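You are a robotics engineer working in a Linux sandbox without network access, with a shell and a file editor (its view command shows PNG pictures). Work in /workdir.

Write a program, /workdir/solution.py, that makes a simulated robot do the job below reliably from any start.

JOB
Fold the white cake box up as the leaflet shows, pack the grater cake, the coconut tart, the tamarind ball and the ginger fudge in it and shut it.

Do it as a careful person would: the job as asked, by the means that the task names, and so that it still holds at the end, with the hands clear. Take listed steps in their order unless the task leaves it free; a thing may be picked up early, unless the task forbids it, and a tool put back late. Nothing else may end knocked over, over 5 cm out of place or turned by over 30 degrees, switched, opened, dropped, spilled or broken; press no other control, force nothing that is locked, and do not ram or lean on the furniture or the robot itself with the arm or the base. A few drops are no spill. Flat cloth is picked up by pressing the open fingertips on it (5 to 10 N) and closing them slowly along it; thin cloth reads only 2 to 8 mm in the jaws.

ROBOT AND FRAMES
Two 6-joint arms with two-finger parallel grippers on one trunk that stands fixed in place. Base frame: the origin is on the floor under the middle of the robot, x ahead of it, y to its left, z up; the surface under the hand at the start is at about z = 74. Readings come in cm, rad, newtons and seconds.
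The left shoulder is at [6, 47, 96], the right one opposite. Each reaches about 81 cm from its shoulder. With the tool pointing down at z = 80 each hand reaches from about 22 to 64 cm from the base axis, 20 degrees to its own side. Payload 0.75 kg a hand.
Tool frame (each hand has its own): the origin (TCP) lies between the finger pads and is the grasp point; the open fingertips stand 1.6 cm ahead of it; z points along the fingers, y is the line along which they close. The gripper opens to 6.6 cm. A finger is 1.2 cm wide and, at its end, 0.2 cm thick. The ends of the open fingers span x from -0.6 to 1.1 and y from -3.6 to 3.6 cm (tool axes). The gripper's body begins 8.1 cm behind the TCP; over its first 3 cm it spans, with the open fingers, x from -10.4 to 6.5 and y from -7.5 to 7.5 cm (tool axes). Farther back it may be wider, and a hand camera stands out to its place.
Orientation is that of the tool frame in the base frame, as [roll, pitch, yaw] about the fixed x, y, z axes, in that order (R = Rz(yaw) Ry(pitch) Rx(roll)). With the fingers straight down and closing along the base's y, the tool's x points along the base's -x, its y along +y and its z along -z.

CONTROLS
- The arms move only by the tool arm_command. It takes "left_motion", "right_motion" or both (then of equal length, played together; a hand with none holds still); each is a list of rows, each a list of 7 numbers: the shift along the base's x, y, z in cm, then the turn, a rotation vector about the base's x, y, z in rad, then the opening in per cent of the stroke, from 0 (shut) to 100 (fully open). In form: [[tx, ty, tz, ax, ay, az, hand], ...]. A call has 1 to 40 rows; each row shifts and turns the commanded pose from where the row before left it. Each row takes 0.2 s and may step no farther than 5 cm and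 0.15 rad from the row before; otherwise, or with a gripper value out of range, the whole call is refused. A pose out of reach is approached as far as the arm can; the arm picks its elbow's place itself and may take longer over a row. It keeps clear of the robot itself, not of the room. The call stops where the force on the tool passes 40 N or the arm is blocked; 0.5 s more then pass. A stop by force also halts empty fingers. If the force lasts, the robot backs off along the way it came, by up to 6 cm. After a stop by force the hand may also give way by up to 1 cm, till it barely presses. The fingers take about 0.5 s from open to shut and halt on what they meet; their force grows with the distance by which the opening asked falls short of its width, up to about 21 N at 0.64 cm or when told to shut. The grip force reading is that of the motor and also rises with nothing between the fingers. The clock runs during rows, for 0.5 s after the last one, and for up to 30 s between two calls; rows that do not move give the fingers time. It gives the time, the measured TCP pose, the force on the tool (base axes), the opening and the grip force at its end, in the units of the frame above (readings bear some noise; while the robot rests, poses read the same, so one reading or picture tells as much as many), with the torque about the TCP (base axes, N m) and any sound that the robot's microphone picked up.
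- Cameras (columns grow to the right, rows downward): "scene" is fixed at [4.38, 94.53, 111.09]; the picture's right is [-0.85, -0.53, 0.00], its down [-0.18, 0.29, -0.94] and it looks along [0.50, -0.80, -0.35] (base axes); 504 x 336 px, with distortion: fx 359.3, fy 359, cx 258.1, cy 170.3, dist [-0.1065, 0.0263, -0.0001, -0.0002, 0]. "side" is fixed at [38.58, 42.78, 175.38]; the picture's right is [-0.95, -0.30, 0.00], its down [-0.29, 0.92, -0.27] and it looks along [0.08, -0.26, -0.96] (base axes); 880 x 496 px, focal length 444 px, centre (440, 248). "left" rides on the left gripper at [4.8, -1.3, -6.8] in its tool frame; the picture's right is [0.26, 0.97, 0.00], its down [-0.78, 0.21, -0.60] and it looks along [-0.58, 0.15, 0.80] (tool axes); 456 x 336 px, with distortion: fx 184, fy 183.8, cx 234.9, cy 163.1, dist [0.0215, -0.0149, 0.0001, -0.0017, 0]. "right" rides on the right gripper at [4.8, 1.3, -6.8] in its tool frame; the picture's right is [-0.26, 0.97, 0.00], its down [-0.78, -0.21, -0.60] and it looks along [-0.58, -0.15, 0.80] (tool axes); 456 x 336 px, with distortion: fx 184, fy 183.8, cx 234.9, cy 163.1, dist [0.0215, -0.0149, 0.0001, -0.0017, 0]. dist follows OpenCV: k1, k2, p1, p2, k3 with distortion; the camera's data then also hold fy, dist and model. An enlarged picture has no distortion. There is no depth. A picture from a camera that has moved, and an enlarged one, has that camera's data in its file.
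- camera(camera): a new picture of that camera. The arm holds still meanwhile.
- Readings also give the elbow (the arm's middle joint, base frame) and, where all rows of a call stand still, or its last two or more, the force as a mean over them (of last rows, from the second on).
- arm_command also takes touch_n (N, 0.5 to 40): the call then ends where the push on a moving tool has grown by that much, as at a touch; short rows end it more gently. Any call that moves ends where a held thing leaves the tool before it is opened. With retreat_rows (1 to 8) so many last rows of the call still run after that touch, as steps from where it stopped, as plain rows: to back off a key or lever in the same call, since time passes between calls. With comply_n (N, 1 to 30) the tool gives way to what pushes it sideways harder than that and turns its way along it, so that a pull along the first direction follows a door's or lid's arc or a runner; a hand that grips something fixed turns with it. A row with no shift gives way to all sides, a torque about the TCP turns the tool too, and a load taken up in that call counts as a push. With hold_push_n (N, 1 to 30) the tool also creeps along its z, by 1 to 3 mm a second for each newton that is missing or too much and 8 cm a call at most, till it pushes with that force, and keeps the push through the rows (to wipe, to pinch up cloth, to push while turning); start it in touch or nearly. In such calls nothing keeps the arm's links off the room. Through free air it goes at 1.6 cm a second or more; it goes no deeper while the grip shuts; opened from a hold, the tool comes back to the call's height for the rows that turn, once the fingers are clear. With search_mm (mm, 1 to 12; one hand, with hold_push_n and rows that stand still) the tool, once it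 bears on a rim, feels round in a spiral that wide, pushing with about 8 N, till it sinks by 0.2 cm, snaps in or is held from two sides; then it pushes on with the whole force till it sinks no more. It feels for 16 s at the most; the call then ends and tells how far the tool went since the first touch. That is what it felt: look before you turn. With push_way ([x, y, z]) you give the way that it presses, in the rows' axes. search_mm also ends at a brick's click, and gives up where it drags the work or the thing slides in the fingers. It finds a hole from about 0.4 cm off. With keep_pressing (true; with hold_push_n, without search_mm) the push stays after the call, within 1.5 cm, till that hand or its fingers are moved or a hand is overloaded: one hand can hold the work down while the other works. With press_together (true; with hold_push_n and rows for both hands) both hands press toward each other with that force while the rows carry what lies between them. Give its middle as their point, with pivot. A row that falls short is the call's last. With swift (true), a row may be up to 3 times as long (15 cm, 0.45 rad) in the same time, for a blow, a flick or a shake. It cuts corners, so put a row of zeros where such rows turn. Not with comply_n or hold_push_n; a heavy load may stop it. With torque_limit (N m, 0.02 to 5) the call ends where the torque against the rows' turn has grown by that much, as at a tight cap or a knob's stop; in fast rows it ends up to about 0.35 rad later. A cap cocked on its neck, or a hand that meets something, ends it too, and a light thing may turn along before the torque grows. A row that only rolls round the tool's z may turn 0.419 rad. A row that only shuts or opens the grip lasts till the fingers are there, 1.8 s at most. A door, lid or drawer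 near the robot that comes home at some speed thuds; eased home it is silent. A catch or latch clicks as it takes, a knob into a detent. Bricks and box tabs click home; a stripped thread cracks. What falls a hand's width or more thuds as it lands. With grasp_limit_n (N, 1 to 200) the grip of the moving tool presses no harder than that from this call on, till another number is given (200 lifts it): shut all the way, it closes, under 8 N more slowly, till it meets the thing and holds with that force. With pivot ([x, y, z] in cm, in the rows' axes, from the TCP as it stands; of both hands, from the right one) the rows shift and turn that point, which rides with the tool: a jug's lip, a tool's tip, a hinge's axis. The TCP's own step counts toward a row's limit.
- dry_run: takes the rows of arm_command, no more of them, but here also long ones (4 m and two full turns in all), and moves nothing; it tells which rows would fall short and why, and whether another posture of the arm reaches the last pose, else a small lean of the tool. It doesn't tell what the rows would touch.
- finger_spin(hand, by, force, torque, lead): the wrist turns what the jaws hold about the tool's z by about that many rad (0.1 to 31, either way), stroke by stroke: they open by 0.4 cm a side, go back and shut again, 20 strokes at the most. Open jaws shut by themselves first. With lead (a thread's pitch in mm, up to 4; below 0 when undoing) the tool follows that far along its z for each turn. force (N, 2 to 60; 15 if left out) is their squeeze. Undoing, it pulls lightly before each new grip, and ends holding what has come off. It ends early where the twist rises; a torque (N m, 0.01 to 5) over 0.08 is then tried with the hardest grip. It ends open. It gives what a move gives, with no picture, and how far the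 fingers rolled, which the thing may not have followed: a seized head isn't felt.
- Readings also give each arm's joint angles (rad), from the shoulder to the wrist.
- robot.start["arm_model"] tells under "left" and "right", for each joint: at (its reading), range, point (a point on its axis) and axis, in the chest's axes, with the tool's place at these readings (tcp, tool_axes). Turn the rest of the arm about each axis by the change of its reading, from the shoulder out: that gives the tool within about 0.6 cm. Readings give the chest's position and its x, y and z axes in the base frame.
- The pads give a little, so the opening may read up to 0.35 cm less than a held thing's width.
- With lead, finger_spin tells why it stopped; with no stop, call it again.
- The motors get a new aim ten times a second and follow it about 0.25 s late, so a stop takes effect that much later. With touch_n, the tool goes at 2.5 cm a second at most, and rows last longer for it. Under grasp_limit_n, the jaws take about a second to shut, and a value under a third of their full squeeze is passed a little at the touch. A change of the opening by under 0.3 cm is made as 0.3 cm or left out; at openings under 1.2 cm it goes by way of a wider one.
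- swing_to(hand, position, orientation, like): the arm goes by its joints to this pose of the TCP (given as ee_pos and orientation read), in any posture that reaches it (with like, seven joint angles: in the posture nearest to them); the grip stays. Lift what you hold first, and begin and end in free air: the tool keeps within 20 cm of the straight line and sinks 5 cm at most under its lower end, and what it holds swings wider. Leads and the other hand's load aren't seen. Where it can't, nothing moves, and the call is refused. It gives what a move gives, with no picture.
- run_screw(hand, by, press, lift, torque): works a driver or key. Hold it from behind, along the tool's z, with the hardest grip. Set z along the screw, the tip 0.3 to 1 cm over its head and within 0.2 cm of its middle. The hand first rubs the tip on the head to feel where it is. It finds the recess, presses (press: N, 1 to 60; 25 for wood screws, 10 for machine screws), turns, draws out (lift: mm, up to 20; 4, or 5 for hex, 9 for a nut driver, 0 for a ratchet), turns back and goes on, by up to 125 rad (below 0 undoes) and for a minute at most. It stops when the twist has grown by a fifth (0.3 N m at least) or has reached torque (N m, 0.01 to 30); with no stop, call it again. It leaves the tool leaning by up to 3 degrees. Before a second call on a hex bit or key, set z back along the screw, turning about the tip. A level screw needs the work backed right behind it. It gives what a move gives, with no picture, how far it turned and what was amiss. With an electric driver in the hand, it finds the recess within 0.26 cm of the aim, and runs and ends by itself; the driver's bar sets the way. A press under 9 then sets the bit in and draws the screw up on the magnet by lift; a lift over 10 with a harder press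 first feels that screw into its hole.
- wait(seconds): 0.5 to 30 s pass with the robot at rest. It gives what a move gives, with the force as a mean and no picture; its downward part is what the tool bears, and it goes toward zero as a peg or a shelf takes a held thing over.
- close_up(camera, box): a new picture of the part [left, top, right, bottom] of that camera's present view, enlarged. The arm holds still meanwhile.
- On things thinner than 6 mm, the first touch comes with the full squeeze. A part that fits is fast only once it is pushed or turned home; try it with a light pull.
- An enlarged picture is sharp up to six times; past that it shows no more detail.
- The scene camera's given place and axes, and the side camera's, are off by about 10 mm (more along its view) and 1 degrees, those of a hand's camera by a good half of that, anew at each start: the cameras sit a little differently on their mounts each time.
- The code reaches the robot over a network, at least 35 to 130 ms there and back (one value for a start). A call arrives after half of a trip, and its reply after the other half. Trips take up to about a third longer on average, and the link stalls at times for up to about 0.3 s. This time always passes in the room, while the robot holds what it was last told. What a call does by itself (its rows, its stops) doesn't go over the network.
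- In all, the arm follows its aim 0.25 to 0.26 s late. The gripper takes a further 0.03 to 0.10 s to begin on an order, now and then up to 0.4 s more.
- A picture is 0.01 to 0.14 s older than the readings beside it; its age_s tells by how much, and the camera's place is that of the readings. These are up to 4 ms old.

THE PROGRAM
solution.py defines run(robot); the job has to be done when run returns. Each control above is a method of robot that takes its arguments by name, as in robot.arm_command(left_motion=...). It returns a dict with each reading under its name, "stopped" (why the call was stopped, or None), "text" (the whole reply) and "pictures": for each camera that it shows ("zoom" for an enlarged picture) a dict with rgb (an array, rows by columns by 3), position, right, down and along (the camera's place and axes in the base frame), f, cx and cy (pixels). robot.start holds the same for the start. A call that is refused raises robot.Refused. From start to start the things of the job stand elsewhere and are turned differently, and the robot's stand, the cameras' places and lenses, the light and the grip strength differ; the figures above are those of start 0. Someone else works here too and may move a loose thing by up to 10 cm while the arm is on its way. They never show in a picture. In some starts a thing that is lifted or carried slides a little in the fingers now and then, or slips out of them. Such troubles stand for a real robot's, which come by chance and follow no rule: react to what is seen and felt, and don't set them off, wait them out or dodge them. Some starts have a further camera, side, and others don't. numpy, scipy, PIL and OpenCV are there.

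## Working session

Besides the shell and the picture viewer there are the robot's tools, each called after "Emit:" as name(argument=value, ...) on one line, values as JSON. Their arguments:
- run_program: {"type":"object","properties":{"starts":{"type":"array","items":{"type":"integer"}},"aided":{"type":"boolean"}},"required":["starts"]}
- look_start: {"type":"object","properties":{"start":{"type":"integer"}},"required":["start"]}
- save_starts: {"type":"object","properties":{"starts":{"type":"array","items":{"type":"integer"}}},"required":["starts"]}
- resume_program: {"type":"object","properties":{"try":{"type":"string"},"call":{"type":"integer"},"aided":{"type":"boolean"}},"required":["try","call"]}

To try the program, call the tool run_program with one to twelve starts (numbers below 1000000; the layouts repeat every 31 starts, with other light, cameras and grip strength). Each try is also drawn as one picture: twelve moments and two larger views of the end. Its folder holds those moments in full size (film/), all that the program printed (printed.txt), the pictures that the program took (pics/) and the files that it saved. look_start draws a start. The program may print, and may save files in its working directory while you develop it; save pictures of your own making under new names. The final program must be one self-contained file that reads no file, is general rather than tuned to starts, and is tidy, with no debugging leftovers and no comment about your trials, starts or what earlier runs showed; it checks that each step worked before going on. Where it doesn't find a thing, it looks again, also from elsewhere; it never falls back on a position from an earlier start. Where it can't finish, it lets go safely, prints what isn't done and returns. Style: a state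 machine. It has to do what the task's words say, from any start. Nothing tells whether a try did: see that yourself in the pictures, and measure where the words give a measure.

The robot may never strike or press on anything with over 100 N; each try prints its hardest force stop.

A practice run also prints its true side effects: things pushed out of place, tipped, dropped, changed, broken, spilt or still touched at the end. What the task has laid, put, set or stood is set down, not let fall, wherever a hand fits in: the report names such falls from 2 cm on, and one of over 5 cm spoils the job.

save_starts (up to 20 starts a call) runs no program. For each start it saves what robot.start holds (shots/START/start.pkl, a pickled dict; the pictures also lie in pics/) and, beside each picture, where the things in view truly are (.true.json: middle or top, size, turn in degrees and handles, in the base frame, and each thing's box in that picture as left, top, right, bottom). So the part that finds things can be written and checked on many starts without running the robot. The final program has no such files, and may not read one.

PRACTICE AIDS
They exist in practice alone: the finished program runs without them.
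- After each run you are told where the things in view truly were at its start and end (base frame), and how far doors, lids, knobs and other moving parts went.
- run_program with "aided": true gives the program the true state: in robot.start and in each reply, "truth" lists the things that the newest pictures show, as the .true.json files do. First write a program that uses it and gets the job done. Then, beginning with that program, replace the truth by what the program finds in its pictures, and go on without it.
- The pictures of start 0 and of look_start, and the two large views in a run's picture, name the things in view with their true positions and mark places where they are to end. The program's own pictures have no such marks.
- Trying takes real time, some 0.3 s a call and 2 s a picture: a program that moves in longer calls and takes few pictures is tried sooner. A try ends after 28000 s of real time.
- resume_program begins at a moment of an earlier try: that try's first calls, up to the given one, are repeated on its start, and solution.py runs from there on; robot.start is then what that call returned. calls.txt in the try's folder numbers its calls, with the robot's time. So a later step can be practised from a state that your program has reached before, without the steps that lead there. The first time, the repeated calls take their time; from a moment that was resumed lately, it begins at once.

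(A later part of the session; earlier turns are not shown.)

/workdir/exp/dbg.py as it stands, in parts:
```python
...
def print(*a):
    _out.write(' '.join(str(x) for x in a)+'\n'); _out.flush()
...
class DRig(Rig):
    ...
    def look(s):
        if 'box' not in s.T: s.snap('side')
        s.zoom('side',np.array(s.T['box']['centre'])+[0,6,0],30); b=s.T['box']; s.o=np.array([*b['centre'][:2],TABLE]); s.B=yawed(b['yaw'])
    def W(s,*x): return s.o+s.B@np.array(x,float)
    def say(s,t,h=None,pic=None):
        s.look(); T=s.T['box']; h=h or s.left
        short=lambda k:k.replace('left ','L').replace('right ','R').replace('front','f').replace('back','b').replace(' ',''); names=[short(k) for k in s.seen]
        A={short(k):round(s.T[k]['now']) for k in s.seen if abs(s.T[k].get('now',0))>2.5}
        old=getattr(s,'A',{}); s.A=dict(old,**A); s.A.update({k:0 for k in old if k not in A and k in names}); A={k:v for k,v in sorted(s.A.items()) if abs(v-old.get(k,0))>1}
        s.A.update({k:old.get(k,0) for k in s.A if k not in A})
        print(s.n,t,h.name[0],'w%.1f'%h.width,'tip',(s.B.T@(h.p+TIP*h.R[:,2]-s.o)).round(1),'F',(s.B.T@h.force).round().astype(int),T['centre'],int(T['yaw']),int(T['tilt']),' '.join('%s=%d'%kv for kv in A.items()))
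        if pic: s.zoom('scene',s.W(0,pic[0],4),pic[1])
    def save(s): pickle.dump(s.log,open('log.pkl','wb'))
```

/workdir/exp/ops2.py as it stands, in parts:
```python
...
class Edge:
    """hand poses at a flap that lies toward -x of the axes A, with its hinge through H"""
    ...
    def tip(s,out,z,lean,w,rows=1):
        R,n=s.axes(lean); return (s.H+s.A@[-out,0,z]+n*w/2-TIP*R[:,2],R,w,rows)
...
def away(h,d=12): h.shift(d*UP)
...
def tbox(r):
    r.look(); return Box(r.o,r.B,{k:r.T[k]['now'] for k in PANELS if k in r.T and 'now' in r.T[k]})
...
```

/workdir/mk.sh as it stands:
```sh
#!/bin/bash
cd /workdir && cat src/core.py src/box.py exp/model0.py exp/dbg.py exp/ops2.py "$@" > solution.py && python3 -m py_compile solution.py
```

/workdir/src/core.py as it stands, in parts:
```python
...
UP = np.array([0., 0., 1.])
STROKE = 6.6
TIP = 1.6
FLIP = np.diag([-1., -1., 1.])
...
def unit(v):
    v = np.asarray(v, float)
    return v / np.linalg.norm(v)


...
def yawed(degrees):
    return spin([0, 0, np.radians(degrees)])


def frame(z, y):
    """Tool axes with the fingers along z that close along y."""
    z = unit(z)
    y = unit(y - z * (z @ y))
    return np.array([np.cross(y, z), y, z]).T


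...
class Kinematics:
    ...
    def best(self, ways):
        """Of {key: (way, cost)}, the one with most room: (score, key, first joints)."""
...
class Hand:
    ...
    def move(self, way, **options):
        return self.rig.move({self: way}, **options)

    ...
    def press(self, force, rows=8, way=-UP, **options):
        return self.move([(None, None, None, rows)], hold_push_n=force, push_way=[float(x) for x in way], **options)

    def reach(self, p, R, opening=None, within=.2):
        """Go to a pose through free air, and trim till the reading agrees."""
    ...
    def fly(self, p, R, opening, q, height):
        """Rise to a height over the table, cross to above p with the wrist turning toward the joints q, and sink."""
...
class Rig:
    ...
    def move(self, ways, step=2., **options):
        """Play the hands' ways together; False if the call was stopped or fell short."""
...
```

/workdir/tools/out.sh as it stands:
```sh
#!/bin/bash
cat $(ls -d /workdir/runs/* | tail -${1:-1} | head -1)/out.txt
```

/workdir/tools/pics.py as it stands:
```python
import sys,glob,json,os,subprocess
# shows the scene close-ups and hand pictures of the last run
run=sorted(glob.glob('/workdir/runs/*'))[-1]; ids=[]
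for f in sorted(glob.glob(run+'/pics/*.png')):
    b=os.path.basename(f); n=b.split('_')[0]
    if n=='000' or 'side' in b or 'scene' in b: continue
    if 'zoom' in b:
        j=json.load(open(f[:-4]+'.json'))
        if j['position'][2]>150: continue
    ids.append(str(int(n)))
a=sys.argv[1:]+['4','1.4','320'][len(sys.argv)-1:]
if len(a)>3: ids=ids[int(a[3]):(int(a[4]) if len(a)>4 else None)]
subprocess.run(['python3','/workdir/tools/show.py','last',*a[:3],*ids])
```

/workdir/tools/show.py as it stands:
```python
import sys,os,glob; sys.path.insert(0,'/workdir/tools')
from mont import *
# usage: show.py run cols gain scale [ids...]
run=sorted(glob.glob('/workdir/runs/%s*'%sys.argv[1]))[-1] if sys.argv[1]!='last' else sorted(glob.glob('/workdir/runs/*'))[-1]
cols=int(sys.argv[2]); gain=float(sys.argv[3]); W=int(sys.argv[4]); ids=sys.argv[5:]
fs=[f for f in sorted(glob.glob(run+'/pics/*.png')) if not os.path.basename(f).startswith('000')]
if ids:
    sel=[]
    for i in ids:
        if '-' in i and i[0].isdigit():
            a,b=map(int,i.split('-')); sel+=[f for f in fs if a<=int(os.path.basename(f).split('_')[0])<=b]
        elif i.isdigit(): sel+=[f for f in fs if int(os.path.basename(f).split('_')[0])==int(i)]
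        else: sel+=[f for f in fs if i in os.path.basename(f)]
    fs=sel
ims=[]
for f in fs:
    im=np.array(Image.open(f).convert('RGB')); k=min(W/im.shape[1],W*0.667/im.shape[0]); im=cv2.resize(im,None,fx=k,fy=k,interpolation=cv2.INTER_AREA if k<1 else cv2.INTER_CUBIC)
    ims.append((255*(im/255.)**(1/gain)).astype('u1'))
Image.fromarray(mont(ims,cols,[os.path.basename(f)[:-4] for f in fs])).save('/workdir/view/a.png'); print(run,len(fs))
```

View /workdir/view/a.png

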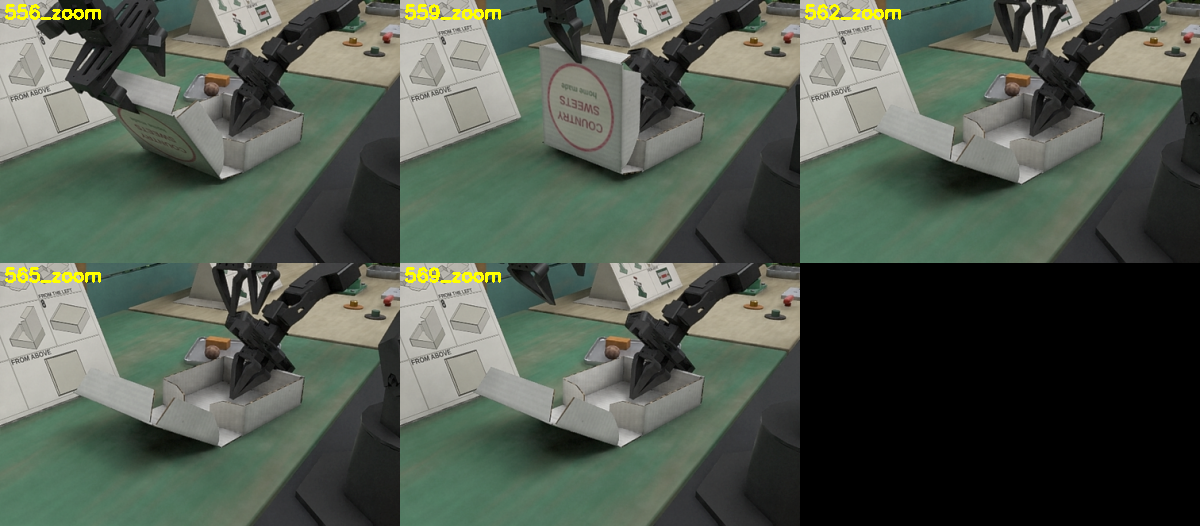

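```bash
cd /workdir; python3 - <<'E'
import pickle
L=pickle.load(open('runs/088_start0/log.pkl','rb'))
for i,r in enumerate(L):
    if i<19: continue
    T={t['name'][15:]:t for t in r.get('truth',[])}
    if T: print(i,{k:(T[k].get('now'),T[k]['centre']) for k in ('back wall','lid') if k in T},{k:T[k].get('now') for k in ('lid flap','right lid wing','left lid wing') if k in T})
E
```

```text
19 {'back wall': (-0.6, [41.1, 25.3, 74.2]), 'lid': (4.4, [43.2, 35.6, 74.7])} {'left lid wing': 90.0}
20 {'lid': (4.4, [43.2, 35.6, 74.7])} {'lid flap': 95.8, 'left lid wing': 90.0}
21 {'lid': (4.4, [43.2, 35.6, 74.7])} {'lid flap': 95.8, 'right lid wing': 84.2, 'left lid wing': 90.0}
22 {'lid': (52.9, [42.6, 32.3, 81.0])} {'lid flap': 76.9, 'right lid wing': 84.2, 'left lid wing': 90.0}
23 {'lid': (53.0, [42.6, 32.3, 81.0])} {'lid flap': 76.9, 'right lid wing': 84.2, 'left lid wing': 90.0}
24 {'lid': (30.0, [42.7, 34.7, 78.2])} {'lid flap': 85.1, 'right lid wing': 84.2, 'left lid wing': 90.0}
25 {'lid': (18.0, [42.9, 35.4, 76.7])} {'lid flap': 90.8, 'right lid wing': 84.2, 'left lid wing': 90.0}
26 {'back wall': (-0.0, [41.0, 25.4, 74.1]), 'lid': (18.0, [42.9, 35.4, 76.7])} {'lid flap': 90.8}
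27 {'back wall': (-0.0, [41.0, 25.4, 74.1]), 'lid': (18.0, [42.9, 35.4, 76.7])} {'lid flap': 90.8}
28 {'back wall': (-0.0, [41.0, 25.4, 74.1]), 'lid': (18.0, [42.9, 35.4, 76.7])} {'lid flap': 90.8}
29 {'back wall': (-0.0, [41.0, 25.4, 74.1]), 'lid': (18.0, [42.9, 35.4, 76.7])} {'lid flap': 90.8}
30 {'lid': (18.0, [42.9, 35.4, 76.7])} {'lid flap': 90.8, 'right lid wing': 84.2, 'left lid wing': 90.0}
31 {'lid': (41.2, [42.5, 32.9, 81.1])} {'lid flap': 90.8, 'right lid wing': 84.2, 'left lid wing': 90.0}
32 {'lid': (41.2, [42.5, 32.9, 81.2])} {'lid flap': 90.8, 'right lid wing': 84.2, 'left lid wing': 90.0}
33 {'lid': (41.3, [42.5, 32.9, 81.2])} {'lid flap': 90.8, 'right lid wing': 84.2, 'left lid wing': 90.0}
34 {'lid': (41.3, [42.5, 32.9, 81.2])} {'lid flap': 90.8, 'right lid wing': 84.2, 'left lid wing': 90.0}
35 {'lid': (71.9, [41.7, 28.1, 83.9])} {'lid flap': 90.8, 'right lid wing': 84.2, 'left lid wing': 90.0}
36 {'lid': (71.9, [41.7, 28.1, 83.9])} {'lid flap': 90.8, 'right lid wing': 84.2}
37 {'lid': (71.9, [41.7, 28.1, 83.9])} {'lid flap': 90.8, 'right lid wing': 84.2, 'left lid wing': 90.0}
38 {'back wall': (-1.5, [41.2, 25.4, 74.2])} {'right lid wing': 84.2, 'left lid wing': 90.0}
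39 {'back wall': (-1.5, [41.2, 25.4, 74.2]), 'lid': (31.2, [43.0, 34.7, 78.2])} {'right lid wing': 84.2, 'left lid wing': 90.0}
40 {'back wall': (-1.5, [41.2, 25.4, 74.2])} {'right lid wing': 84.2, 'left lid wing': 90.0}
41 {'back wall': (-1.4, [41.2, 25.4, 74.2]), 'lid': (31.2, [43.1, 34.7, 78.2])} {'right lid wing': 84.2}
42 {'back wall': (-1.4, [41.2, 25.4, 74.2]), 'lid': (31.2, [43.1, 34.7, 78.2])} {'right lid wing': 84.2}
43 {'back wall': (-1.4, [41.2, 25.4, 74.2]), 'lid': (31.2, [43.1, 34.7, 78.2])} {'right lid wing': 84.2}
44 {'back wall': (-1.3, [41.2, 25.4, 74.2]), 'lid': (31.2, [43.1, 34.7, 78.3])} {'lid flap': 90.8}
45 {'back wall': (-1.3, [41.2, 25.4, 74.2])} {'lid flap': 90.8, 'left lid wing': 90.0}
46 {'back wall': (-1.3, [41.2, 25.4, 74.2])} {'lid flap': 90.8}
47 {'back wall': (-1.3, [41.2, 25.4, 74.2])} {'lid flap': 90.8, 'left lid wing': 90.0}
```

```bash
cd /workdir; cat >> exp/ops2.py <<'E'
def lid_tip(be,la,over,lean):
    be,T,c=np.radians([be,be+la,max(be+la,105-lean)]); d=lambda a:np.array([np.cos(a),np.sin(a)])
    return np.array([8.65,.15])+4.94*d(be)+16.27*d(T)-over*d(c)+.25*d(c-np.pi/2)
def poke(r,path,pics=True):
    h=r.left; b=tbox(r); be,la=b.folds['back wall'],b.folds['lid']
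    def way(g,f):
        e=Edge(r.o,r.B@yawed(270),g,f); first=(be,la,*path[0][2:])
        def at(p,d=(0,0),rows=2): y,z=lid_tip(*p)+d; return e.tip(y,max(z,.5),p[3],0,rows)
        P=np.array([first]+path[1:]); P=np.concatenate([np.linspace(a,b,4)[1:] for a,b in zip(P,P[1:])])
        return [at(first,(4,5)),at(first,(2,0)),at(first,rows=5)]+[at(p) for p in P]+[at(path[-1],(4,0),4),at(path[-1],(14,4),8),at(path[-1],(20,12),4)]
    sc,k,q=h.kin.best({(g,f):(way(g,f),abs(g)*.004) for g in (0,-15,15) for f in (0,1)}); print('   plan',k,round(sc,2),q.round(1)); w=way(*k)
    h.fly(*w[0][:3],q,16); h.reach(*w[1][:3],within=.3); h.move(w[2:3]); r.say('under')
    for i in range(len(path)-1):
        h.move(w[3+3*i:6+3*i]); r.say('poke %s'%(path[i+1],),pic=(8,20) if pics else None); c=r.B.T@(np.array(r.T['lid']['centre'])-r.o); print('      T',round(np.degrees(np.arctan2(c[2],c[1]-8.65))),'lid',r.T['lid']['now'])
    h.move(w[-3:]); r.say('free',pic=(8,20))
E
cat > exp/e62.py <<'E'
def run(robot):
    r=DRig(robot); r.look(); h=r.left; h.opening=4; r.right.opening=0
    r.right.press(10,4,keep_pressing=True)
    poke(r,[(0,4,1.4,46),(3,15,2.5,50),(8,45,4,55),(13,68,7,55),(14,70,11,55),(35,60,11,55),(60,52,11,55),(80,45,11,55)])
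    r.save()
E
./mk.sh exp/e62.py; sed -n '478,483p' runs/088_start0/calls.txt
```

```text
478 776.6 s arm_command
479 776.6 s close_up
480 776.7 s close_up
481 780.1 s arm_command
482 781.3 s arm_command
483 785.8 s arm_command
```

Emit:
resume_program(try="088_start0", call=479, aided=true)

```text
start 0: the program ran to its end; ended at 809 s after 34 calls; force stops 0; side effects: sweet box front is still touched; picture: runs/089_start0/film.png
truly, at the start (base frame, cm): white cake box middle [41.0, 19.8, 74.1], turned 17.0 degrees; grater cake middle [45.0, -8.2, 75.5], turned -69.0 degrees; white cake box inside top [41.0, 19.9, 74.3], turned 17.0 degrees; coconut tart middle [47.3, -15.9, 75.4], turned -73.0 degrees; tamarind ball middle [53.0, -5.7, 75.7], turned -73.0 degrees; ginger fudge middle [55.4, -13.4, 75.4], turned 7.0 degrees; white cake box left side middle [30.9, 16.7, 74.1], turned to 0.0 degrees (shut 90.0, open 0.0); white cake box left front ear middle [34.1, 5.9, 74.1], turned to -0.0 degrees (shut 90.0, open 0.0); white cake box front wall middle [44.2, 9.1, 74.1], turned to -0.0 degrees (shut 90.0, open 0.0); white cake box wall top middle [45.0, 6.4, 74.1], turned to -0.0 degrees (shut 90.0, open 0.0); white cake box left back ear middle [27.7, 27.3, 74.1], turned to 0.0 degrees (shut 90.0, open 0.0); cooling tray middle [50.2, -10.8, 74.6], turned -73.0 degrees; white cake box inner wall middle [45.8, 3.8, 74.1], turned to 0.0 degrees (shut 90.0, open 0.0); white cake box back wall middle [37.9, 30.4, 74.1], turned to -0.0 degrees (shut 90.0, open 0.0); white cake box right side middle [51.2, 22.8, 74.1], turned to 0.0 degrees (shut 90.0, open 0.0); white cake box right front ear middle [54.4, 12.0, 74.1], turned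 to -0.0 degrees (shut 90.0, open 0.0)
truly, at the end (base frame, cm): white cake box middle [40.2, 13.4, 74.1], turned -20.0 degrees; grater cake middle [45.0, -9.0, 75.5], turned -70.0 degrees; white cake box inside top [40.2, 13.5, 74.3], turned -20.0 degrees; coconut tart middle [47.3, -15.9, 75.4], turned -73.0 degrees; tamarind ball middle [53.0, -5.7, 75.7], turned -73.0 degrees; ginger fudge middle [55.4, -13.4, 75.4], turned 7.0 degrees; white cake box inner wall middle [37.4, 5.9, 76.7], turned to 96.9 degrees (shut 90.0, open 0.0); white cake box front wall middle [37.2, 5.2, 76.6], turned to 90.5 degrees (shut 90.0, open 0.0); white cake box wall top middle [37.3, 5.6, 79.1], turned to 82.2 degrees (shut 90.0, open 0.0); white cake box left side middle [32.5, 16.2, 76.6], turned to 89.3 degrees (shut 90.0, open 0.0); white cake box right side middle [47.9, 10.6, 76.6], turned to 89.0 degrees (shut 90.0, open 0.0); white cake box right front ear middle [42.3, 3.7, 76.7], turned to 90.0 degrees (shut 90.0, open 0.0); white cake box left back ear middle [38.1, 23.6, 76.6], turned to 77.3 degrees (shut 90.0, open 0.0); white cake box right back ear middle [48.3, 19.8, 76.6], turned to 79.2 degrees (shut 90.0, open 0.0); white cake box lid flap middle [48.3, 35.6, 87.1], turned to 95.7 degrees (shut 90.0, open 0.0); white cake box back wall middle [44.0, 23.8, 74.3], turned to 2.6 degrees (shut 90.0, open 0.0)
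truly, parts that move: white cake box left side turns from 90 (shut) to 0 (open) degrees: 0 at the start, 0 to 89.4 on the way, 89.3 at the end; white cake box left front ear turns from 90 (shut) to 0 (open) degrees: -0 at the start, -0 to 90.9 on the way, 90 at the end; white cake box front wall turns from 90 (shut) to 0 (open) degrees: -0 at the start, -0 to 90.6 on the way, 90.5 at the end; white cake box wall top turns from 90 (shut) to 0 (open) degrees: -0 at the start, -0 to 82.2 on the way, 82.2 at the end; white cake box left back ear turns from 90 (shut) to 0 (open) degrees: 0 at the start, 0 to 77.3 on the way, 77.3 at the end; white cake box inner wall turns from 90 (shut) to 0 (open) degrees: 0 at the start, 0 to 97.3 on the way, 96.9 at the end; white cake box back wall turns from 90 (shut) to 0 (open) degrees: -0 at the start, -0.7 to 12.5 on the way, 2.6 at the end; white cake box right side turns from 90 (shut) to 0 (open) degrees: 0 at the start, 0 to 89.5 on the way, 89 at the end
```

```bash
cd /workdir; tools/out.sh; python3 tools/pics.py 4 1.2 320
```

```text
   plan (0, 0) 0.19 [-0.3  0.7  1.7  0.7  1.3  2.2]
9 under l w0.0 tip [-0.5 29.3  0.3] F [10  7 -6] [39.0, 14.4, 74.2] -12 0 Lside=89 Rbear=78 Rfear=90 Rlidwing=84 Rside=90 fwall=90 innerwall=97 lid=4 lidflap=96 walltop=82
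11 poke (3, 15, 2.5, 50) l w0.0 tip [-0.3 28.8  3.5] F [ 8 13 -5] [39.0, 14.3, 74.1] -12 0 lid=16
      T 10 lid 15.6
15 poke (8, 45, 4, 55) l w0.0 tip [-0.5 20.3 10.3] F [10  3 -7] [39.1, 14.3, 74.2] -12 0 Lfear=90 lid=44
      T 40 lid 44.0
18 poke (13, 68, 7, 55) l w0.0 tip [-0.3 15.2 10.3] F [5 3 1] [39.1, 14.3, 74.2] -12 0 Llidwing=90 lid=66
      T 55 lid 65.6
21 poke (14, 70, 11, 55) l w0.0 tip [-0.3 14.3  6.7] F [-3  2  4] [39.1, 14.3, 74.2] -12 0 lid=68
      T 56 lid 67.6
24 poke (35, 60, 11, 55) l w0.0 tip [-0.4 12.4  8.1] F [10  4 -6] [39.1, 14.3, 74.2] -12 0 lid=83
      T 67 lid 83.2
27 poke (60, 52, 11, 55) l w0.0 tip [ 0.4 10.6  9.6] F [ 9 15 -2] [39.1, 14.3, 74.2] -12 1 lid=91
      T 76 lid 90.9
30 poke (80, 45, 11, 55) l w0.0 tip [-1.  10.1  9.7] F [-8 31  8] [40.1, 13.5, 74.4] -19 1 
      T 78 lid 89.4
33 free l w0.0 tip [-6.9 22.3 21.2] F [ 0 -2 -7] [40.2, 13.4, 74.1] -20 0 Lbear=77
/workdir/runs/089_start0 8
```

View /workdir/view/a.png

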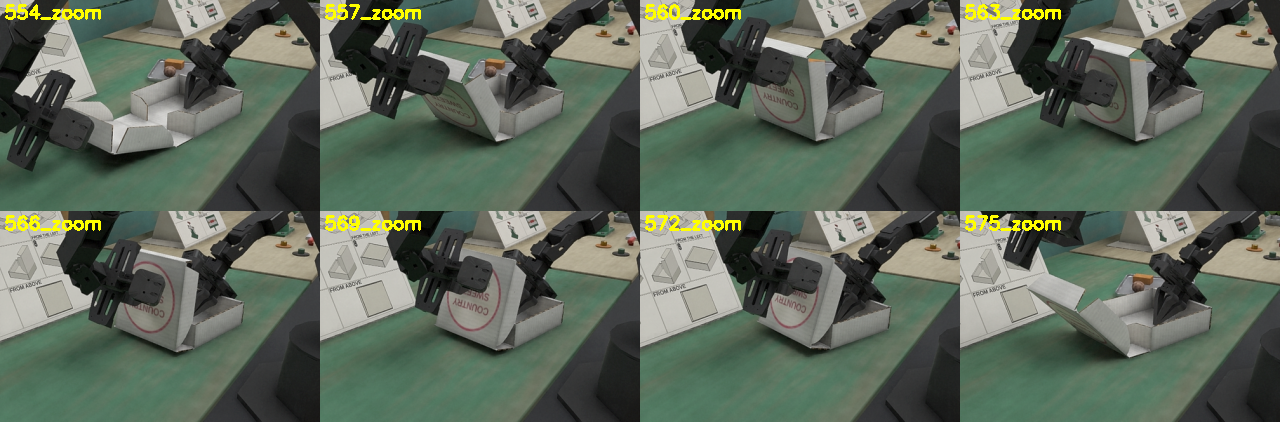

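```bash
cd /workdir; cat >> exp/ops2.py <<'E'
def poke2(r,path,pics=True):
    h=r.left; b=tbox(r)
    def way(g,f):
        e=Edge(r.o,r.B@yawed(270),g,f); return [e.tip(y,z,l,0,n) for y,z,l,n in path]
    sc,k,q=h.kin.best({(g,f):(way(g,f),abs(g)*.004) for g in (0,-15,15) for f in (0,1)}); print('   plan',k,round(sc,2),q.round(1)); w=way(*k)
    h.fly(*w[0][:3],q,16); h.reach(*w[1][:3],within=.3)
    for p,x in zip(path[2:],w[2:]):
        h.move([x]); r.say('poke %s'%(p,),pic=(8,20) if pics else None); c=r.B.T@(np.array(r.T['lid']['centre'])-r.o); la=r.T['lid']['now']
        print('      beta',round(np.degrees(np.arctan2(c[2]-.15,c[1]-8.65)-np.arctan2(8.13*np.sin(np.radians(la)),4.94+8.13*np.cos(np.radians(la))))))
E
cat > exp/e63.py <<'E'
def run(robot):
    r=DRig(robot); r.look(); h=r.left; h.opening=4; r.right.opening=0
    r.right.press(10,4,keep_pressing=True)
    poke2(r,[(33,5.5,46,1),(31,.5,46,1),(29.2,.5,46,5),(28,3.5,50,5),(21,9,55,6),(16,8,55,4),(14.6,2.8,55,6),(13.3,2.8,55,4),(12,2.9,55,4),(10.5,3.1,55,4),(9.3,3.3,55,4),(14,3,55,6),(26,10,55,6)])
    r.save()
E
./mk.sh exp/e63.py
```

```text
(no output)
```

Emit:
resume_program(try="088_start0", call=479, aided=true)

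```text
start 0: the program ran to its end; ended at 809 s after 41 calls; force stops 1, the hardest at 40 N; side effects: none; picture: runs/090_start0/film.png
truly, at the start (base frame, cm): white cake box middle [41.0, 19.8, 74.1], turned 17.0 degrees; grater cake middle [45.0, -8.2, 75.5], turned -69.0 degrees; white cake box inside top [41.0, 19.9, 74.3], turned 17.0 degrees; coconut tart middle [47.3, -15.9, 75.4], turned -73.0 degrees; tamarind ball middle [53.0, -5.7, 75.7], turned -73.0 degrees; ginger fudge middle [55.4, -13.4, 75.4], turned 7.0 degrees; white cake box left side middle [30.9, 16.7, 74.1], turned to 0.0 degrees (shut 90.0, open 0.0); white cake box left front ear middle [34.1, 5.9, 74.1], turned to -0.0 degrees (shut 90.0, open 0.0); white cake box front wall middle [44.2, 9.1, 74.1], turned to -0.0 degrees (shut 90.0, open 0.0); white cake box wall top middle [45.0, 6.4, 74.1], turned to -0.0 degrees (shut 90.0, open 0.0); white cake box left back ear middle [27.7, 27.3, 74.1], turned to 0.0 degrees (shut 90.0, open 0.0); cooling tray middle [50.2, -10.8, 74.6], turned -73.0 degrees; white cake box inner wall middle [45.8, 3.8, 74.1], turned to 0.0 degrees (shut 90.0, open 0.0); white cake box back wall middle [37.9, 30.4, 74.1], turned to -0.0 degrees (shut 90.0, open 0.0); white cake box right side middle [51.2, 22.8, 74.1], turned to 0.0 degrees (shut 90.0, open 0.0); white cake box right front ear middle [54.4, 12.0, 74.1], turned to -0.0 degrees (shut 90.0, open 0.0)
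truly, at the end (base frame, cm): white cake box middle [39.5, 13.8, 74.1], turned -16.0 degrees; grater cake middle [45.0, -9.0, 75.5], turned -70.0 degrees; white cake box inside top [39.6, 14.0, 74.3], turned -16.0 degrees; coconut tart middle [47.3, -15.9, 75.4], turned -73.0 degrees; tamarind ball middle [53.0, -5.7, 75.7], turned -73.0 degrees; ginger fudge middle [55.4, -13.4, 75.4], turned 7.0 degrees; white cake box lid flap middle [46.0, 36.6, 86.9], turned to 95.5 degrees (shut 90.0, open 0.0); white cake box inner wall middle [37.4, 6.1, 76.7], turned to 96.7 degrees (shut 90.0, open 0.0); white cake box front wall middle [37.2, 5.5, 76.6], turned to 89.5 degrees (shut 90.0, open 0.0); white cake box wall top middle [37.3, 5.8, 79.1], turned to 82.3 degrees (shut 90.0, open 0.0); white cake box right side middle [47.4, 11.6, 76.6], turned to 89.5 degrees (shut 90.0, open 0.0); white cake box left side middle [31.7, 16.0, 76.6], turned to 89.0 degrees (shut 90.0, open 0.0); white cake box lid middle [44.8, 32.5, 79.9], turned to 43.9 degrees (shut 90.0, open 0.0); white cake box right back ear middle [47.2, 20.8, 76.6], turned to 79.1 degrees (shut 90.0, open 0.0); white cake box left lid wing middle [37.1, 33.5, 81.5], turned to 89.7 degrees (shut 90.0, open 0.0); white cake box left back ear middle [36.7, 23.9, 76.6], turned to 77.2 degrees (shut 90.0, open 0.0)
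truly, parts that move: white cake box left side turns from 90 (shut) to 0 (open) degrees: 0 at the start, 0 to 89.4 on the way, 89 at the end; white cake box left front ear turns from 90 (shut) to 0 (open) degrees: -0 at the start, -0 to 90.9 on the way, 89.6 at the end; white cake box front wall turns from 90 (shut) to 0 (open) degrees: -0 at the start, -0 to 90.6 on the way, 89.5 at the end; white cake box wall top turns from 90 (shut) to 0 (open) degrees: -0 at the start, -0 to 82.3 on the way, 82.3 at the end; white cake box left back ear turns from 90 (shut) to 0 (open) degrees: 0 at the start, 0 to 86.1 on the way, 77.2 at the end; white cake box inner wall turns from 90 (shut) to 0 (open) degrees: 0 at the start, 0 to 97.1 on the way, 96.7 at the end; white cake box back wall turns from 90 (shut) to 0 (open) degrees: -0 at the start, -0.6 to 14.9 on the way, 6.5 at the end; white cake box right side turns from 90 (shut) to 0 (open) degrees: 0 at the start, 0 to 89.5 on the way, 89.5 at the end
```

```bash
cd /workdir; tools/out.sh; python3 tools/pics.py 4 1.2 320 3
```

```text
   plan (0, 0) 0.23 [-0.3  0.7  1.7  0.7  1.3  2.3]
9 poke (29.2, 0.5, 46, 5) l w0.0 tip [-0.5 29.3  0.3] F [ 9  8 -6] [39.0, 14.4, 74.2] -12 0 Llidwing=90 Lside=89 Rbear=78 Rlidwing=84 Rside=90 fwall=90 innerwall=97 lid=5 lidflap=96 walltop=82
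      beta 0
13 poke (28, 3.5, 50, 5) l w0.0 tip [-0.3 28.7  3.7] F [ 7 12 -4] [39.0, 14.3, 74.1] -12 0 Lbear=76 lid=17
      beta 0
16 poke (21, 9, 55, 6) l w0.0 tip [-0.5 20.3  8.8] F [ 9  3 -7] [39.1, 14.3, 74.2] -12 0 lid=42
      beta 11
19 poke (16, 8, 55, 4) l w0.0 tip [-0.4 16.2  8. ] F [10  5 -6] [39.1, 14.3, 74.2] -12 0 Lfear=90 lid=55
      beta 13
22 poke (14.6, 2.8, 55, 6) l w0.0 tip [-0.3 14.5  3. ] F [-9  0  6] [39.1, 14.3, 74.1] -12 0 bwall=7 lid=65
      beta 7
25 poke (13.3, 2.8, 55, 4) l w0.0 tip [-0.4 13.7  2.6] F [5 7 1] [39.1, 14.3, 74.2] -12 0 bwall=12
      beta 12
28 poke (12, 2.9, 55, 4) l w0.0 tip [-0.2 12.5  3.1] F [ 7 12 -4] [39.1, 14.3, 74.1] -13 0 Lbear=78 bwall=14 lid=91
      beta 14
31 poke (10.5, 3.1, 55, 4) l w0.0 tip [-0.2 12.4  3.5] F [ 5 22  0] [39.4, 13.9, 74.1] -14 0 Lbear=86 Rbear=82
      beta 15
  ! 33 stopped in row 4 (left hand): the force on the tool passed its limit at 40 N (the readings are from after the 
34 poke (9.3, 3.3, 55, 4) l w0.0 tip [-0.3 12.4  3.2] F [-4  0  0] [39.5, 13.7, 74.1] -16 0 Lbear=79 Rbear=80 bwall=10 lid=93
      beta 11
37 poke (14, 3, 55, 6) l w0.0 tip [-1.9 14.2  3. ] F [-9 -4  5] [39.5, 13.7, 74.1] -16 0 Lbear=77 bwall=7 lid=67
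      beta 6
40 poke (26, 10, 55, 6) l w0.0 tip [-2.8 26.1  9.8] F [-2 -3 -5] [39.5, 13.8, 74.1] -16 0 lid=44
      beta 0
/workdir/runs/090_start0 8
```

View /workdir/view/a.png

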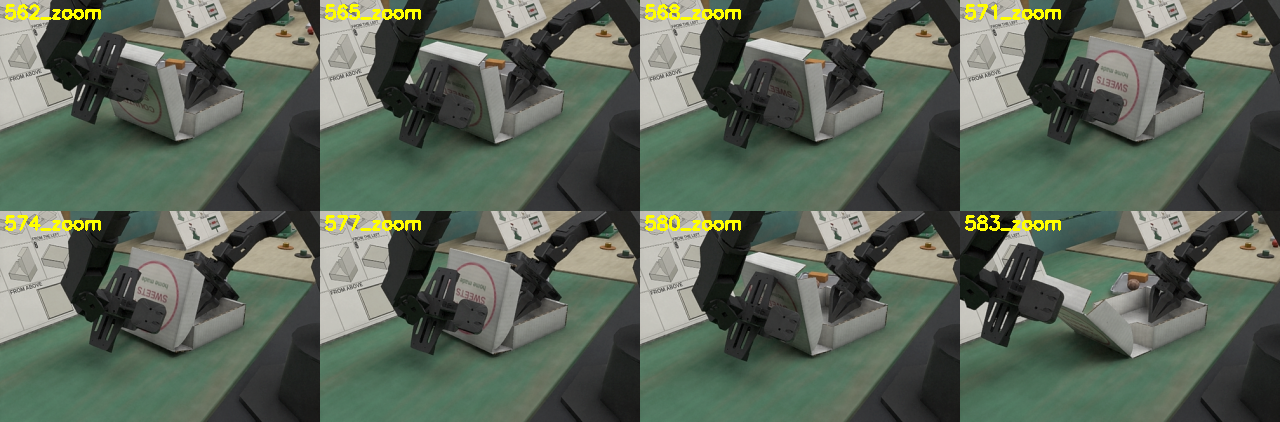

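```bash
cd /workdir; cat >> exp/ops2.py <<'E'
def squeeze_ear(r,side,end,a0,top=165,rr=3.,z=2.3):
    h=r.left; r.look(); H=r.W(side*8.15,end*8.33,z); M=r.B@np.diag([side,end,1.])
    def pose(a,lean,f,clear=0,up=0,rows=2):
        a=np.radians(a); d,m=np.array([-np.sin(a),np.cos(a),0]),np.array([np.cos(a),np.sin(a),0]); A,B=np.array([0,-rr,0.]),rr*d
        for _ in range(3):
            u=unit(A-B+[.3,0,0]); A=np.array([.15+clear+.8*abs(u[1]),-rr,0]); B=rr*d+m*(.15+clear+.8*abs(u@d))
        u=M@unit(A-B); R=frame(-UP*np.cos(lean)+np.cross(UP,u)*np.sin(lean),u); R=R@FLIP if f else R
        return (H+M@(A+B)/2+up*UP-TIP*R[:,2],R,min(STROKE,np.linalg.norm(A-B)),rows)
    way=lambda l,f:[pose(a0,l,f,.6,5),pose(a0,l,f,.6)]+[pose(a,l,f) for a in np.linspace(a0,top,int((top-a0)/12)+2)]+[pose(top,l,f,rows=5)]+[pose(a,l,f) for a in (140,115)]+[pose(88,l,f,.5),pose(88,l,f,.5,6)]
    sc,k,q=h.kin.best({(l,f):(way(np.radians(l),f),abs(l)*.005) for l in (0,-12,12) for f in (0,1)}); print('   plan ear',k,round(sc,2),q.round(1)); w=way(np.radians(k[0]),k[1])
    h.fly(*w[0][:3],q,12); h.reach(*w[1][:3],within=.25)
    h.move(w[2:-4]); r.say('squeezed to %.1f'%w[-5][2]); h.move(w[-4:]); r.say('free')
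E
cat > exp/e64.py <<'E'
def run(robot):
    r=DRig(robot); r.look(); h=r.left; h.opening=4; r.right.opening=0
    r.right.press(10,4,keep_pressing=True)
    squeeze_ear(r,1,1,77,top=160); squeeze_ear(r,-1,1,77,top=170); away(h,6); r.say('',pic=(8,14))
    poke2(r,[(33,5.5,46,1),(31,.5,46,1),(29.2,.5,46,5),(28,3.5,50,5),(21,9,55,6),(16,9.5,55,4),(12.5,9.5,55,4),(10,9.5,55,4),(8,9.5,55,4),(14,9,55,6),(26,12,55,6)])
    r.save()
E
./mk.sh exp/e64.py
```

```text
(no output)
```

Emit:
resume_program(try="088_start0", call=479, aided=true)

```text
start 0: the program ran to its end; ended at 829 s after 51 calls; force stops 0; side effects: sweet box front is still touched; picture: runs/091_start0/film.png
truly, at the start (base frame, cm): white cake box middle [41.0, 19.8, 74.1], turned 17.0 degrees; grater cake middle [45.0, -8.2, 75.5], turned -69.0 degrees; white cake box inside top [41.0, 19.9, 74.3], turned 17.0 degrees; coconut tart middle [47.3, -15.9, 75.4], turned -73.0 degrees; tamarind ball middle [53.0, -5.7, 75.7], turned -73.0 degrees; ginger fudge middle [55.4, -13.4, 75.4], turned 7.0 degrees; white cake box left side middle [30.9, 16.7, 74.1], turned to 0.0 degrees (shut 90.0, open 0.0); white cake box left front ear middle [34.1, 5.9, 74.1], turned to -0.0 degrees (shut 90.0, open 0.0); white cake box front wall middle [44.2, 9.1, 74.1], turned to -0.0 degrees (shut 90.0, open 0.0); white cake box wall top middle [45.0, 6.4, 74.1], turned to -0.0 degrees (shut 90.0, open 0.0); white cake box left back ear middle [27.7, 27.3, 74.1], turned to 0.0 degrees (shut 90.0, open 0.0); cooling tray middle [50.2, -10.8, 74.6], turned -73.0 degrees; white cake box inner wall middle [45.8, 3.8, 74.1], turned to 0.0 degrees (shut 90.0, open 0.0); white cake box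 back wall middle [37.9, 30.4, 74.1], turned to -0.0 degrees (shut 90.0, open 0.0); white cake box right side middle [51.2, 22.8, 74.1], turned to 0.0 degrees (shut 90.0, open 0.0); white cake box right front ear middle [54.4, 12.0, 74.1], turned to -0.0 degrees (shut 90.0, open 0.0)
truly, at the end (base frame, cm): white cake box middle [40.7, 13.3, 74.1], turned -23.0 degrees; grater cake middle [45.0, -9.0, 75.5], turned -70.0 degrees; white cake box inside top [40.7, 13.4, 74.3], turned -23.0 degrees; coconut tart middle [47.3, -15.9, 75.4], turned -73.0 degrees; tamarind ball middle [53.0, -5.7, 75.7], turned -73.0 degrees; ginger fudge middle [55.4, -13.4, 75.4], turned 7.0 degrees; white cake box lid flap middle [49.8, 35.1, 86.8], turned to 95.7 degrees (shut 90.0, open 0.0); white cake box inner wall middle [37.6, 5.9, 76.7], turned to 95.1 degrees (shut 90.0, open 0.0); white cake box front wall middle [37.3, 5.3, 76.6], turned to 90.4 degrees (shut 90.0, open 0.0); white cake box left side middle [33.1, 16.4, 76.6], turned to 89.0 degrees (shut 90.0, open 0.0); white cake box wall top middle [37.4, 5.6, 79.1], turned to 84.0 degrees (shut 90.0, open 0.0); white cake box right side middle [48.1, 10.1, 76.6], turned to 90.6 degrees (shut 90.0, open 0.0); white cake box left back ear middle [38.8, 22.9, 76.6], turned to 93.6 degrees (shut 90.0, open 0.0); white cake box right back ear middle [48.9, 19.0, 76.6], turned to 87.2 degrees (shut 90.0, open 0.0); white cake box left lid wing middle [40.7, 33.1, 81.4], turned to 89.8 degrees (shut 90.0, open 0.0); white cake box lid middle [48.2, 31.2, 79.8], turned to 44.1 degrees (shut 90.0, open 0.0)
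truly, parts that move: white cake box left side turns from 90 (shut) to 0 (open) degrees: 0 at the start, 0 to 89.4 on the way, 89 at the end; white cake box left front ear turns from 90 (shut) to 0 (open) degrees: -0 at the start, -0 to 90.8 on the way, 90.1 at the end; white cake box front wall turns from 90 (shut) to 0 (open) degrees: -0 at the start, -0 to 90.6 on the way, 90.4 at the end; white cake box wall top turns from 90 (shut) to 0 (open) degrees: -0 at the start, -0 to 84 on the way, 84 at the end; white cake box left back ear turns from 90 (shut) to 0 (open) degrees: 0 at the start, 0 to 172 on the way, 93.6 at the end; white cake box inner wall turns from 90 (shut) to 0 (open) degrees: 0 at the start, 0 to 97.1 on the way, 95.1 at the end; white cake box back wall turns from 90 (shut) to 0 (open) degrees: -0 at the start, -1.6 to 13.4 on the way, 8.1 at the end; white cake box right side turns from 90 (shut) to 0 (open) degrees: 0 at the start, 0 to 90.8 on the way, 90.6 at the end
```

```bash
cd /workdir; tools/out.sh; python3 tools/pics.py 5 1.2 280
```

```text
   plan ear (0, 0) 0.25 [ 0.6  0.6  1.4 -0.   1.1 -2.1]
8 squeezed to 1.6 l w1.7 tip [7.8 5.5 2.2] F [-8  5  2] [39.0, 14.4, 74.2] -11 0 Lbear=76 Lside=89 Rbear=158 Rlidwing=84 Rside=91 fwall=90 innerwall=97 lid=5 walltop=82
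10 free l w6.0 tip [7.4 7.1 8.3] F [-3  1 -6] [39.0, 14.4, 74.2] -11 0 Lfear=90 Rbear=87
   plan ear (0, 1) 0.25 [ 0.7  0.3  2.   0.   0.8 -0.1]
15 squeezed to 1.0 l w1.1 tip [-8.2  5.4  2.2] F [11 -1 -6] [39.5, 14.3, 74.2] -14 0 Lbear=172 Llidwing=90 walltop=84
17 free l w6.0 tip [-8.8  6.6  8.1] F [-2  1 -7] [39.7, 14.2, 74.2] -15 0 Lbear=94 innerwall=95
19  l w6.0 tip [-8.7  6.6 14.1] F [-1  0 -7] [39.7, 14.2, 74.2] -15 0 
   plan (0, 0) 0.23 [-0.3  0.8  1.5  0.7  1.4  2.3]
26 poke (29.2, 0.5, 46, 5) l w0.0 tip [ 0.  29.2  0.3] F [10  6 -7] [39.7, 14.2, 74.2] -15 0 lidflap=96
      beta -1
29 poke (28, 3.5, 50, 5) l w0.0 tip [ 0.1 28.5  3.7] F [10 10 -7] [39.7, 14.2, 74.1] -15 0 lid=18
      beta 0
32 poke (21, 9, 55, 6) l w0.0 tip [ 0.  21.   8.9] F [10  5 -6] [39.7, 14.1, 74.2] -15 0 lid=41
      beta 10
35 poke (16, 9.5, 55, 4) l w0.0 tip [-0.1 16.1  9.4] F [10  6 -6] [39.8, 14.1, 74.2] -15 1 lid=57
      beta 15
38 poke (12.5, 9.5, 55, 4) l w0.0 tip [-0.1 12.7  9.5] F [12  5 -5] [39.8, 14.1, 74.2] -15 0 lid=80
      beta 14
41 poke (10, 9.5, 55, 4) l w0.0 tip [-0.  10.7  9.7] F [11 10 -4] [39.8, 14.1, 74.2] -16 1 lid=93
      beta 13
44 poke (8, 9.5, 55, 4) l w0.0 tip [-1.7 10.4  9.7] F [-1 24  7] [40.6, 13.3, 74.3] -23 1 
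      beta 16
47 poke (14, 9, 55, 6) l w0.0 tip [-4.  11.5  8.8] F [-10  -3   2] [40.7, 13.3, 74.1] -23 0 
      beta 9
50 poke (26, 12, 55, 6) l w0.0 tip [-4.9 25.9 11.9] F [-10  -6   2] [40.7, 13.3, 74.1] -23 0 
      beta 0
/workdir/runs/091_start0 10
```

View /workdir/view/a.png

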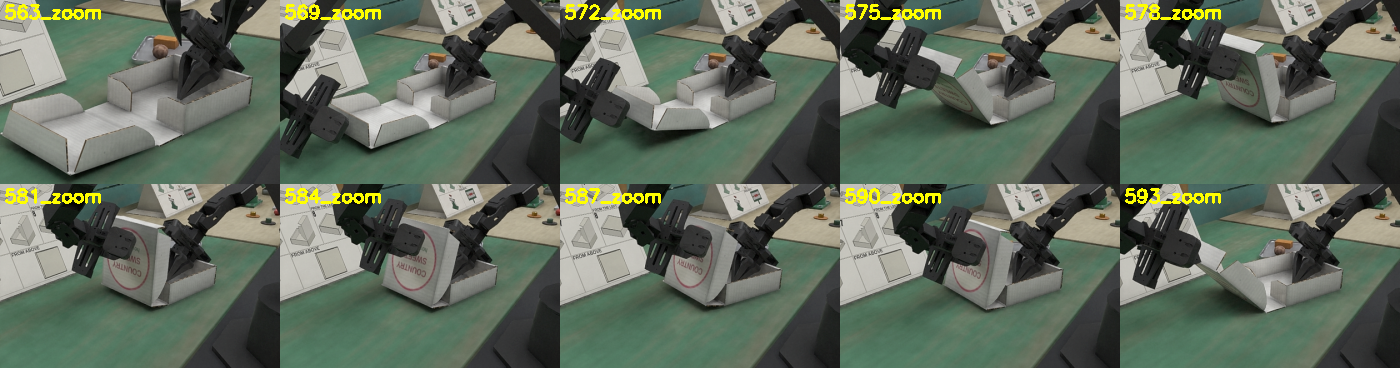

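```bash
cd /workdir; cat > exp/e65.py <<'E'
def run(robot):
    r=DRig(robot); r.look(); h=r.left; h.opening=6; r.right.opening=0
    r.right.press(10,4,keep_pressing=True)
    poke2(r,[(33,5.5,46,1),(31,.5,46,1),(29.2,.5,46,5),(28,3.5,50,5),(21,9,55,6),(17,7,55,4),(14.8,2.3,55,6),(13.5,2.3,55,4),(12.5,2.7,55,4),(11,3.1,55,4),(9.3,3.3,55,4),(14,3,55,6),(26,10,55,6)])
    r.save()
E
./mk.sh exp/e65.py
```

```text
(no output)
```

Emit:
resume_program(try="091_start0", call=498, aided=true)

```text
start 0: the program ran to its end; ended at 834 s after 40 calls; force stops 0; side effects: sweet box front is still touched; picture: runs/092_start0/film.png
truly, at the start (base frame, cm): white cake box middle [41.0, 19.8, 74.1], turned 17.0 degrees; grater cake middle [45.0, -8.2, 75.5], turned -69.0 degrees; white cake box inside top [41.0, 19.9, 74.3], turned 17.0 degrees; coconut tart middle [47.3, -15.9, 75.4], turned -73.0 degrees; tamarind ball middle [53.0, -5.7, 75.7], turned -73.0 degrees; ginger fudge middle [55.4, -13.4, 75.4], turned 7.0 degrees; white cake box left side middle [30.9, 16.7, 74.1], turned to 0.0 degrees (shut 90.0, open 0.0); white cake box left front ear middle [34.1, 5.9, 74.1], turned to -0.0 degrees (shut 90.0, open 0.0); white cake box front wall middle [44.2, 9.1, 74.1], turned to -0.0 degrees (shut 90.0, open 0.0); white cake box wall top middle [45.0, 6.4, 74.1], turned to -0.0 degrees (shut 90.0, open 0.0); white cake box left back ear middle [27.7, 27.3, 74.1], turned to 0.0 degrees (shut 90.0, open 0.0); cooling tray middle [50.2, -10.8, 74.6], turned -73.0 degrees; white cake box inner wall middle [45.8, 3.8, 74.1], turned to 0.0 degrees (shut 90.0, open 0.0); white cake box back wall middle [37.9, 30.4, 74.1], turned to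 -0.0 degrees (shut 90.0, open 0.0); white cake box right side middle [51.2, 22.8, 74.1], turned to 0.0 degrees (shut 90.0, open 0.0); white cake box right front ear middle [54.4, 12.0, 74.1], turned to -0.0 degrees (shut 90.0, open 0.0)
truly, at the end (base frame, cm): white cake box middle [40.1, 13.8, 74.1], turned -18.0 degrees; grater cake middle [45.0, -9.0, 75.5], turned -70.0 degrees; white cake box inside top [40.2, 13.9, 74.3], turned -18.0 degrees; coconut tart middle [47.3, -15.9, 75.4], turned -73.0 degrees; tamarind ball middle [53.0, -5.7, 75.7], turned -73.0 degrees; ginger fudge middle [55.4, -13.4, 75.4], turned 7.0 degrees; white cake box inner wall middle [37.6, 6.3, 76.7], turned to 95.0 degrees (shut 90.0, open 0.0); white cake box front wall middle [37.4, 5.6, 76.6], turned to 90.5 degrees (shut 90.0, open 0.0); white cake box wall top middle [37.5, 6.0, 79.1], turned to 84.1 degrees (shut 90.0, open 0.0); white cake box left side middle [32.4, 16.4, 76.6], turned to 89.0 degrees (shut 90.0, open 0.0); white cake box right side middle [47.8, 11.2, 76.6], turned to 90.7 degrees (shut 90.0, open 0.0); white cake box lid flap middle [46.5, 32.8, 91.1], turned to 95.6 degrees (shut 90.0, open 0.0); white cake box lid middle [45.6, 30.3, 83.4], turned to 28.4 degrees (shut 90.0, open 0.0); white cake box left back ear middle [37.5, 23.2, 76.6], turned to 93.7 degrees (shut 90.0, open 0.0); white cake box right back ear middle [47.9, 20.1, 76.6], turned to 87.3 degrees (shut 90.0, open 0.0); white cake box back wall middle [43.6, 24.1, 75.3], turned to 28.7 degrees (shut 90.0, open 0.0)
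truly, parts that move: white cake box left side turns from 90 (shut) to 0 (open) degrees: 0 at the start, 0 to 89.4 on the way, 89 at the end; white cake box left front ear turns from 90 (shut) to 0 (open) degrees: -0 at the start, -0 to 90.8 on the way, 90.6 at the end; white cake box front wall turns from 90 (shut) to 0 (open) degrees: -0 at the start, -0 to 90.5 on the way, 90.5 at the end; white cake box wall top turns from 90 (shut) to 0 (open) degrees: -0 at the start, -0 to 84.1 on the way, 84.1 at the end; white cake box left back ear turns from 90 (shut) to 0 (open) degrees: 0 at the start, 0 to 172 on the way, 93.7 at the end; white cake box inner wall turns from 90 (shut) to 0 (open) degrees: 0 at the start, 0 to 97.1 on the way, 95 at the end; white cake box back wall turns from 90 (shut) to 0 (open) degrees: -0 at the start, -1.6 to 76 on the way, 28.7 at the end; white cake box right side turns from 90 (shut) to 0 (open) degrees: 0 at the start, 0 to 90.8 on the way, 90.7 at the end
```

```bash
cd /workdir; tools/out.sh; python3 tools/pics.py 4 1.2 320 3
```

```text
   plan (0, 0) 0.22 [-0.3  0.8  1.5  0.7  1.4  2.3]
8 poke (29.2, 0.5, 46, 5) l w0.0 tip [ 0.  29.3  0.3] F [11  7 -7] [39.7, 14.2, 74.2] -15 0 Lbear=94 Lfear=90 Lside=89 Rbear=87 Rside=91 fwall=90 innerwall=95 lid=6 lidflap=96 walltop=84
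      beta -1
12 poke (28, 3.5, 50, 5) l w0.0 tip [ 0.1 28.5  3.7] F [ 9  9 -6] [39.7, 14.2, 74.1] -15 0 lid=17
      beta 0
15 poke (21, 9, 55, 6) l w0.0 tip [-0.1 20.9  8.9] F [10  5 -6] [39.7, 14.1, 74.2] -15 0 Llidwing=90 Rlidwing=84 lid=41
      beta 10
18 poke (17, 7, 55, 4) l w0.0 tip [-0.  17.2  7.1] F [3 2 2] [39.7, 14.1, 74.2] -15 1 lid=45
      beta 14
21 poke (14.8, 2.3, 55, 6) l w0.0 tip [ 0.4 15.5  3.4] F [-5  1  3] [39.8, 14.0, 74.1] -16 0 bwall=7 lid=62
      beta 8
24 poke (13.5, 2.3, 55, 4) l w0.0 tip [-1.2 13.4  1.2] F [0 6 4] [39.8, 14.0, 74.1] -16 0 bwall=12
      beta 12
27 poke (12.5, 2.7, 55, 4) l w0.0 tip [-1.  12.8  2.4] F [ 3  7 -7] [39.9, 13.9, 74.1] -17 0 bwall=30 lid=44
      beta 30
30 poke (11, 3.1, 55, 4) l w0.0 tip [-0.8 11.3  3.2] F [ 8  8 -5] [40.1, 13.8, 74.1] -18 0 bwall=52 lid=31
      beta 52
33 poke (9.3, 3.3, 55, 4) l w0.0 tip [-0.8  9.5  4.1] F [3 8 4] [40.1, 13.8, 74.1] -19 0 Rbear=89 bwall=76
      beta 76
36 poke (14, 3, 55, 6) l w0.0 tip [-1.6 13.6  2.3] F [-10  -4   4] [40.1, 13.8, 74.1] -18 0 Rbear=87 bwall=37
      beta 38
39 poke (26, 10, 55, 6) l w0.0 tip [-1.7 26.2  9.9] F [-2 -2 -6] [40.1, 13.8, 74.1] -18 0 lid=28
      beta 29
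/workdir/runs/092_start0 8
```

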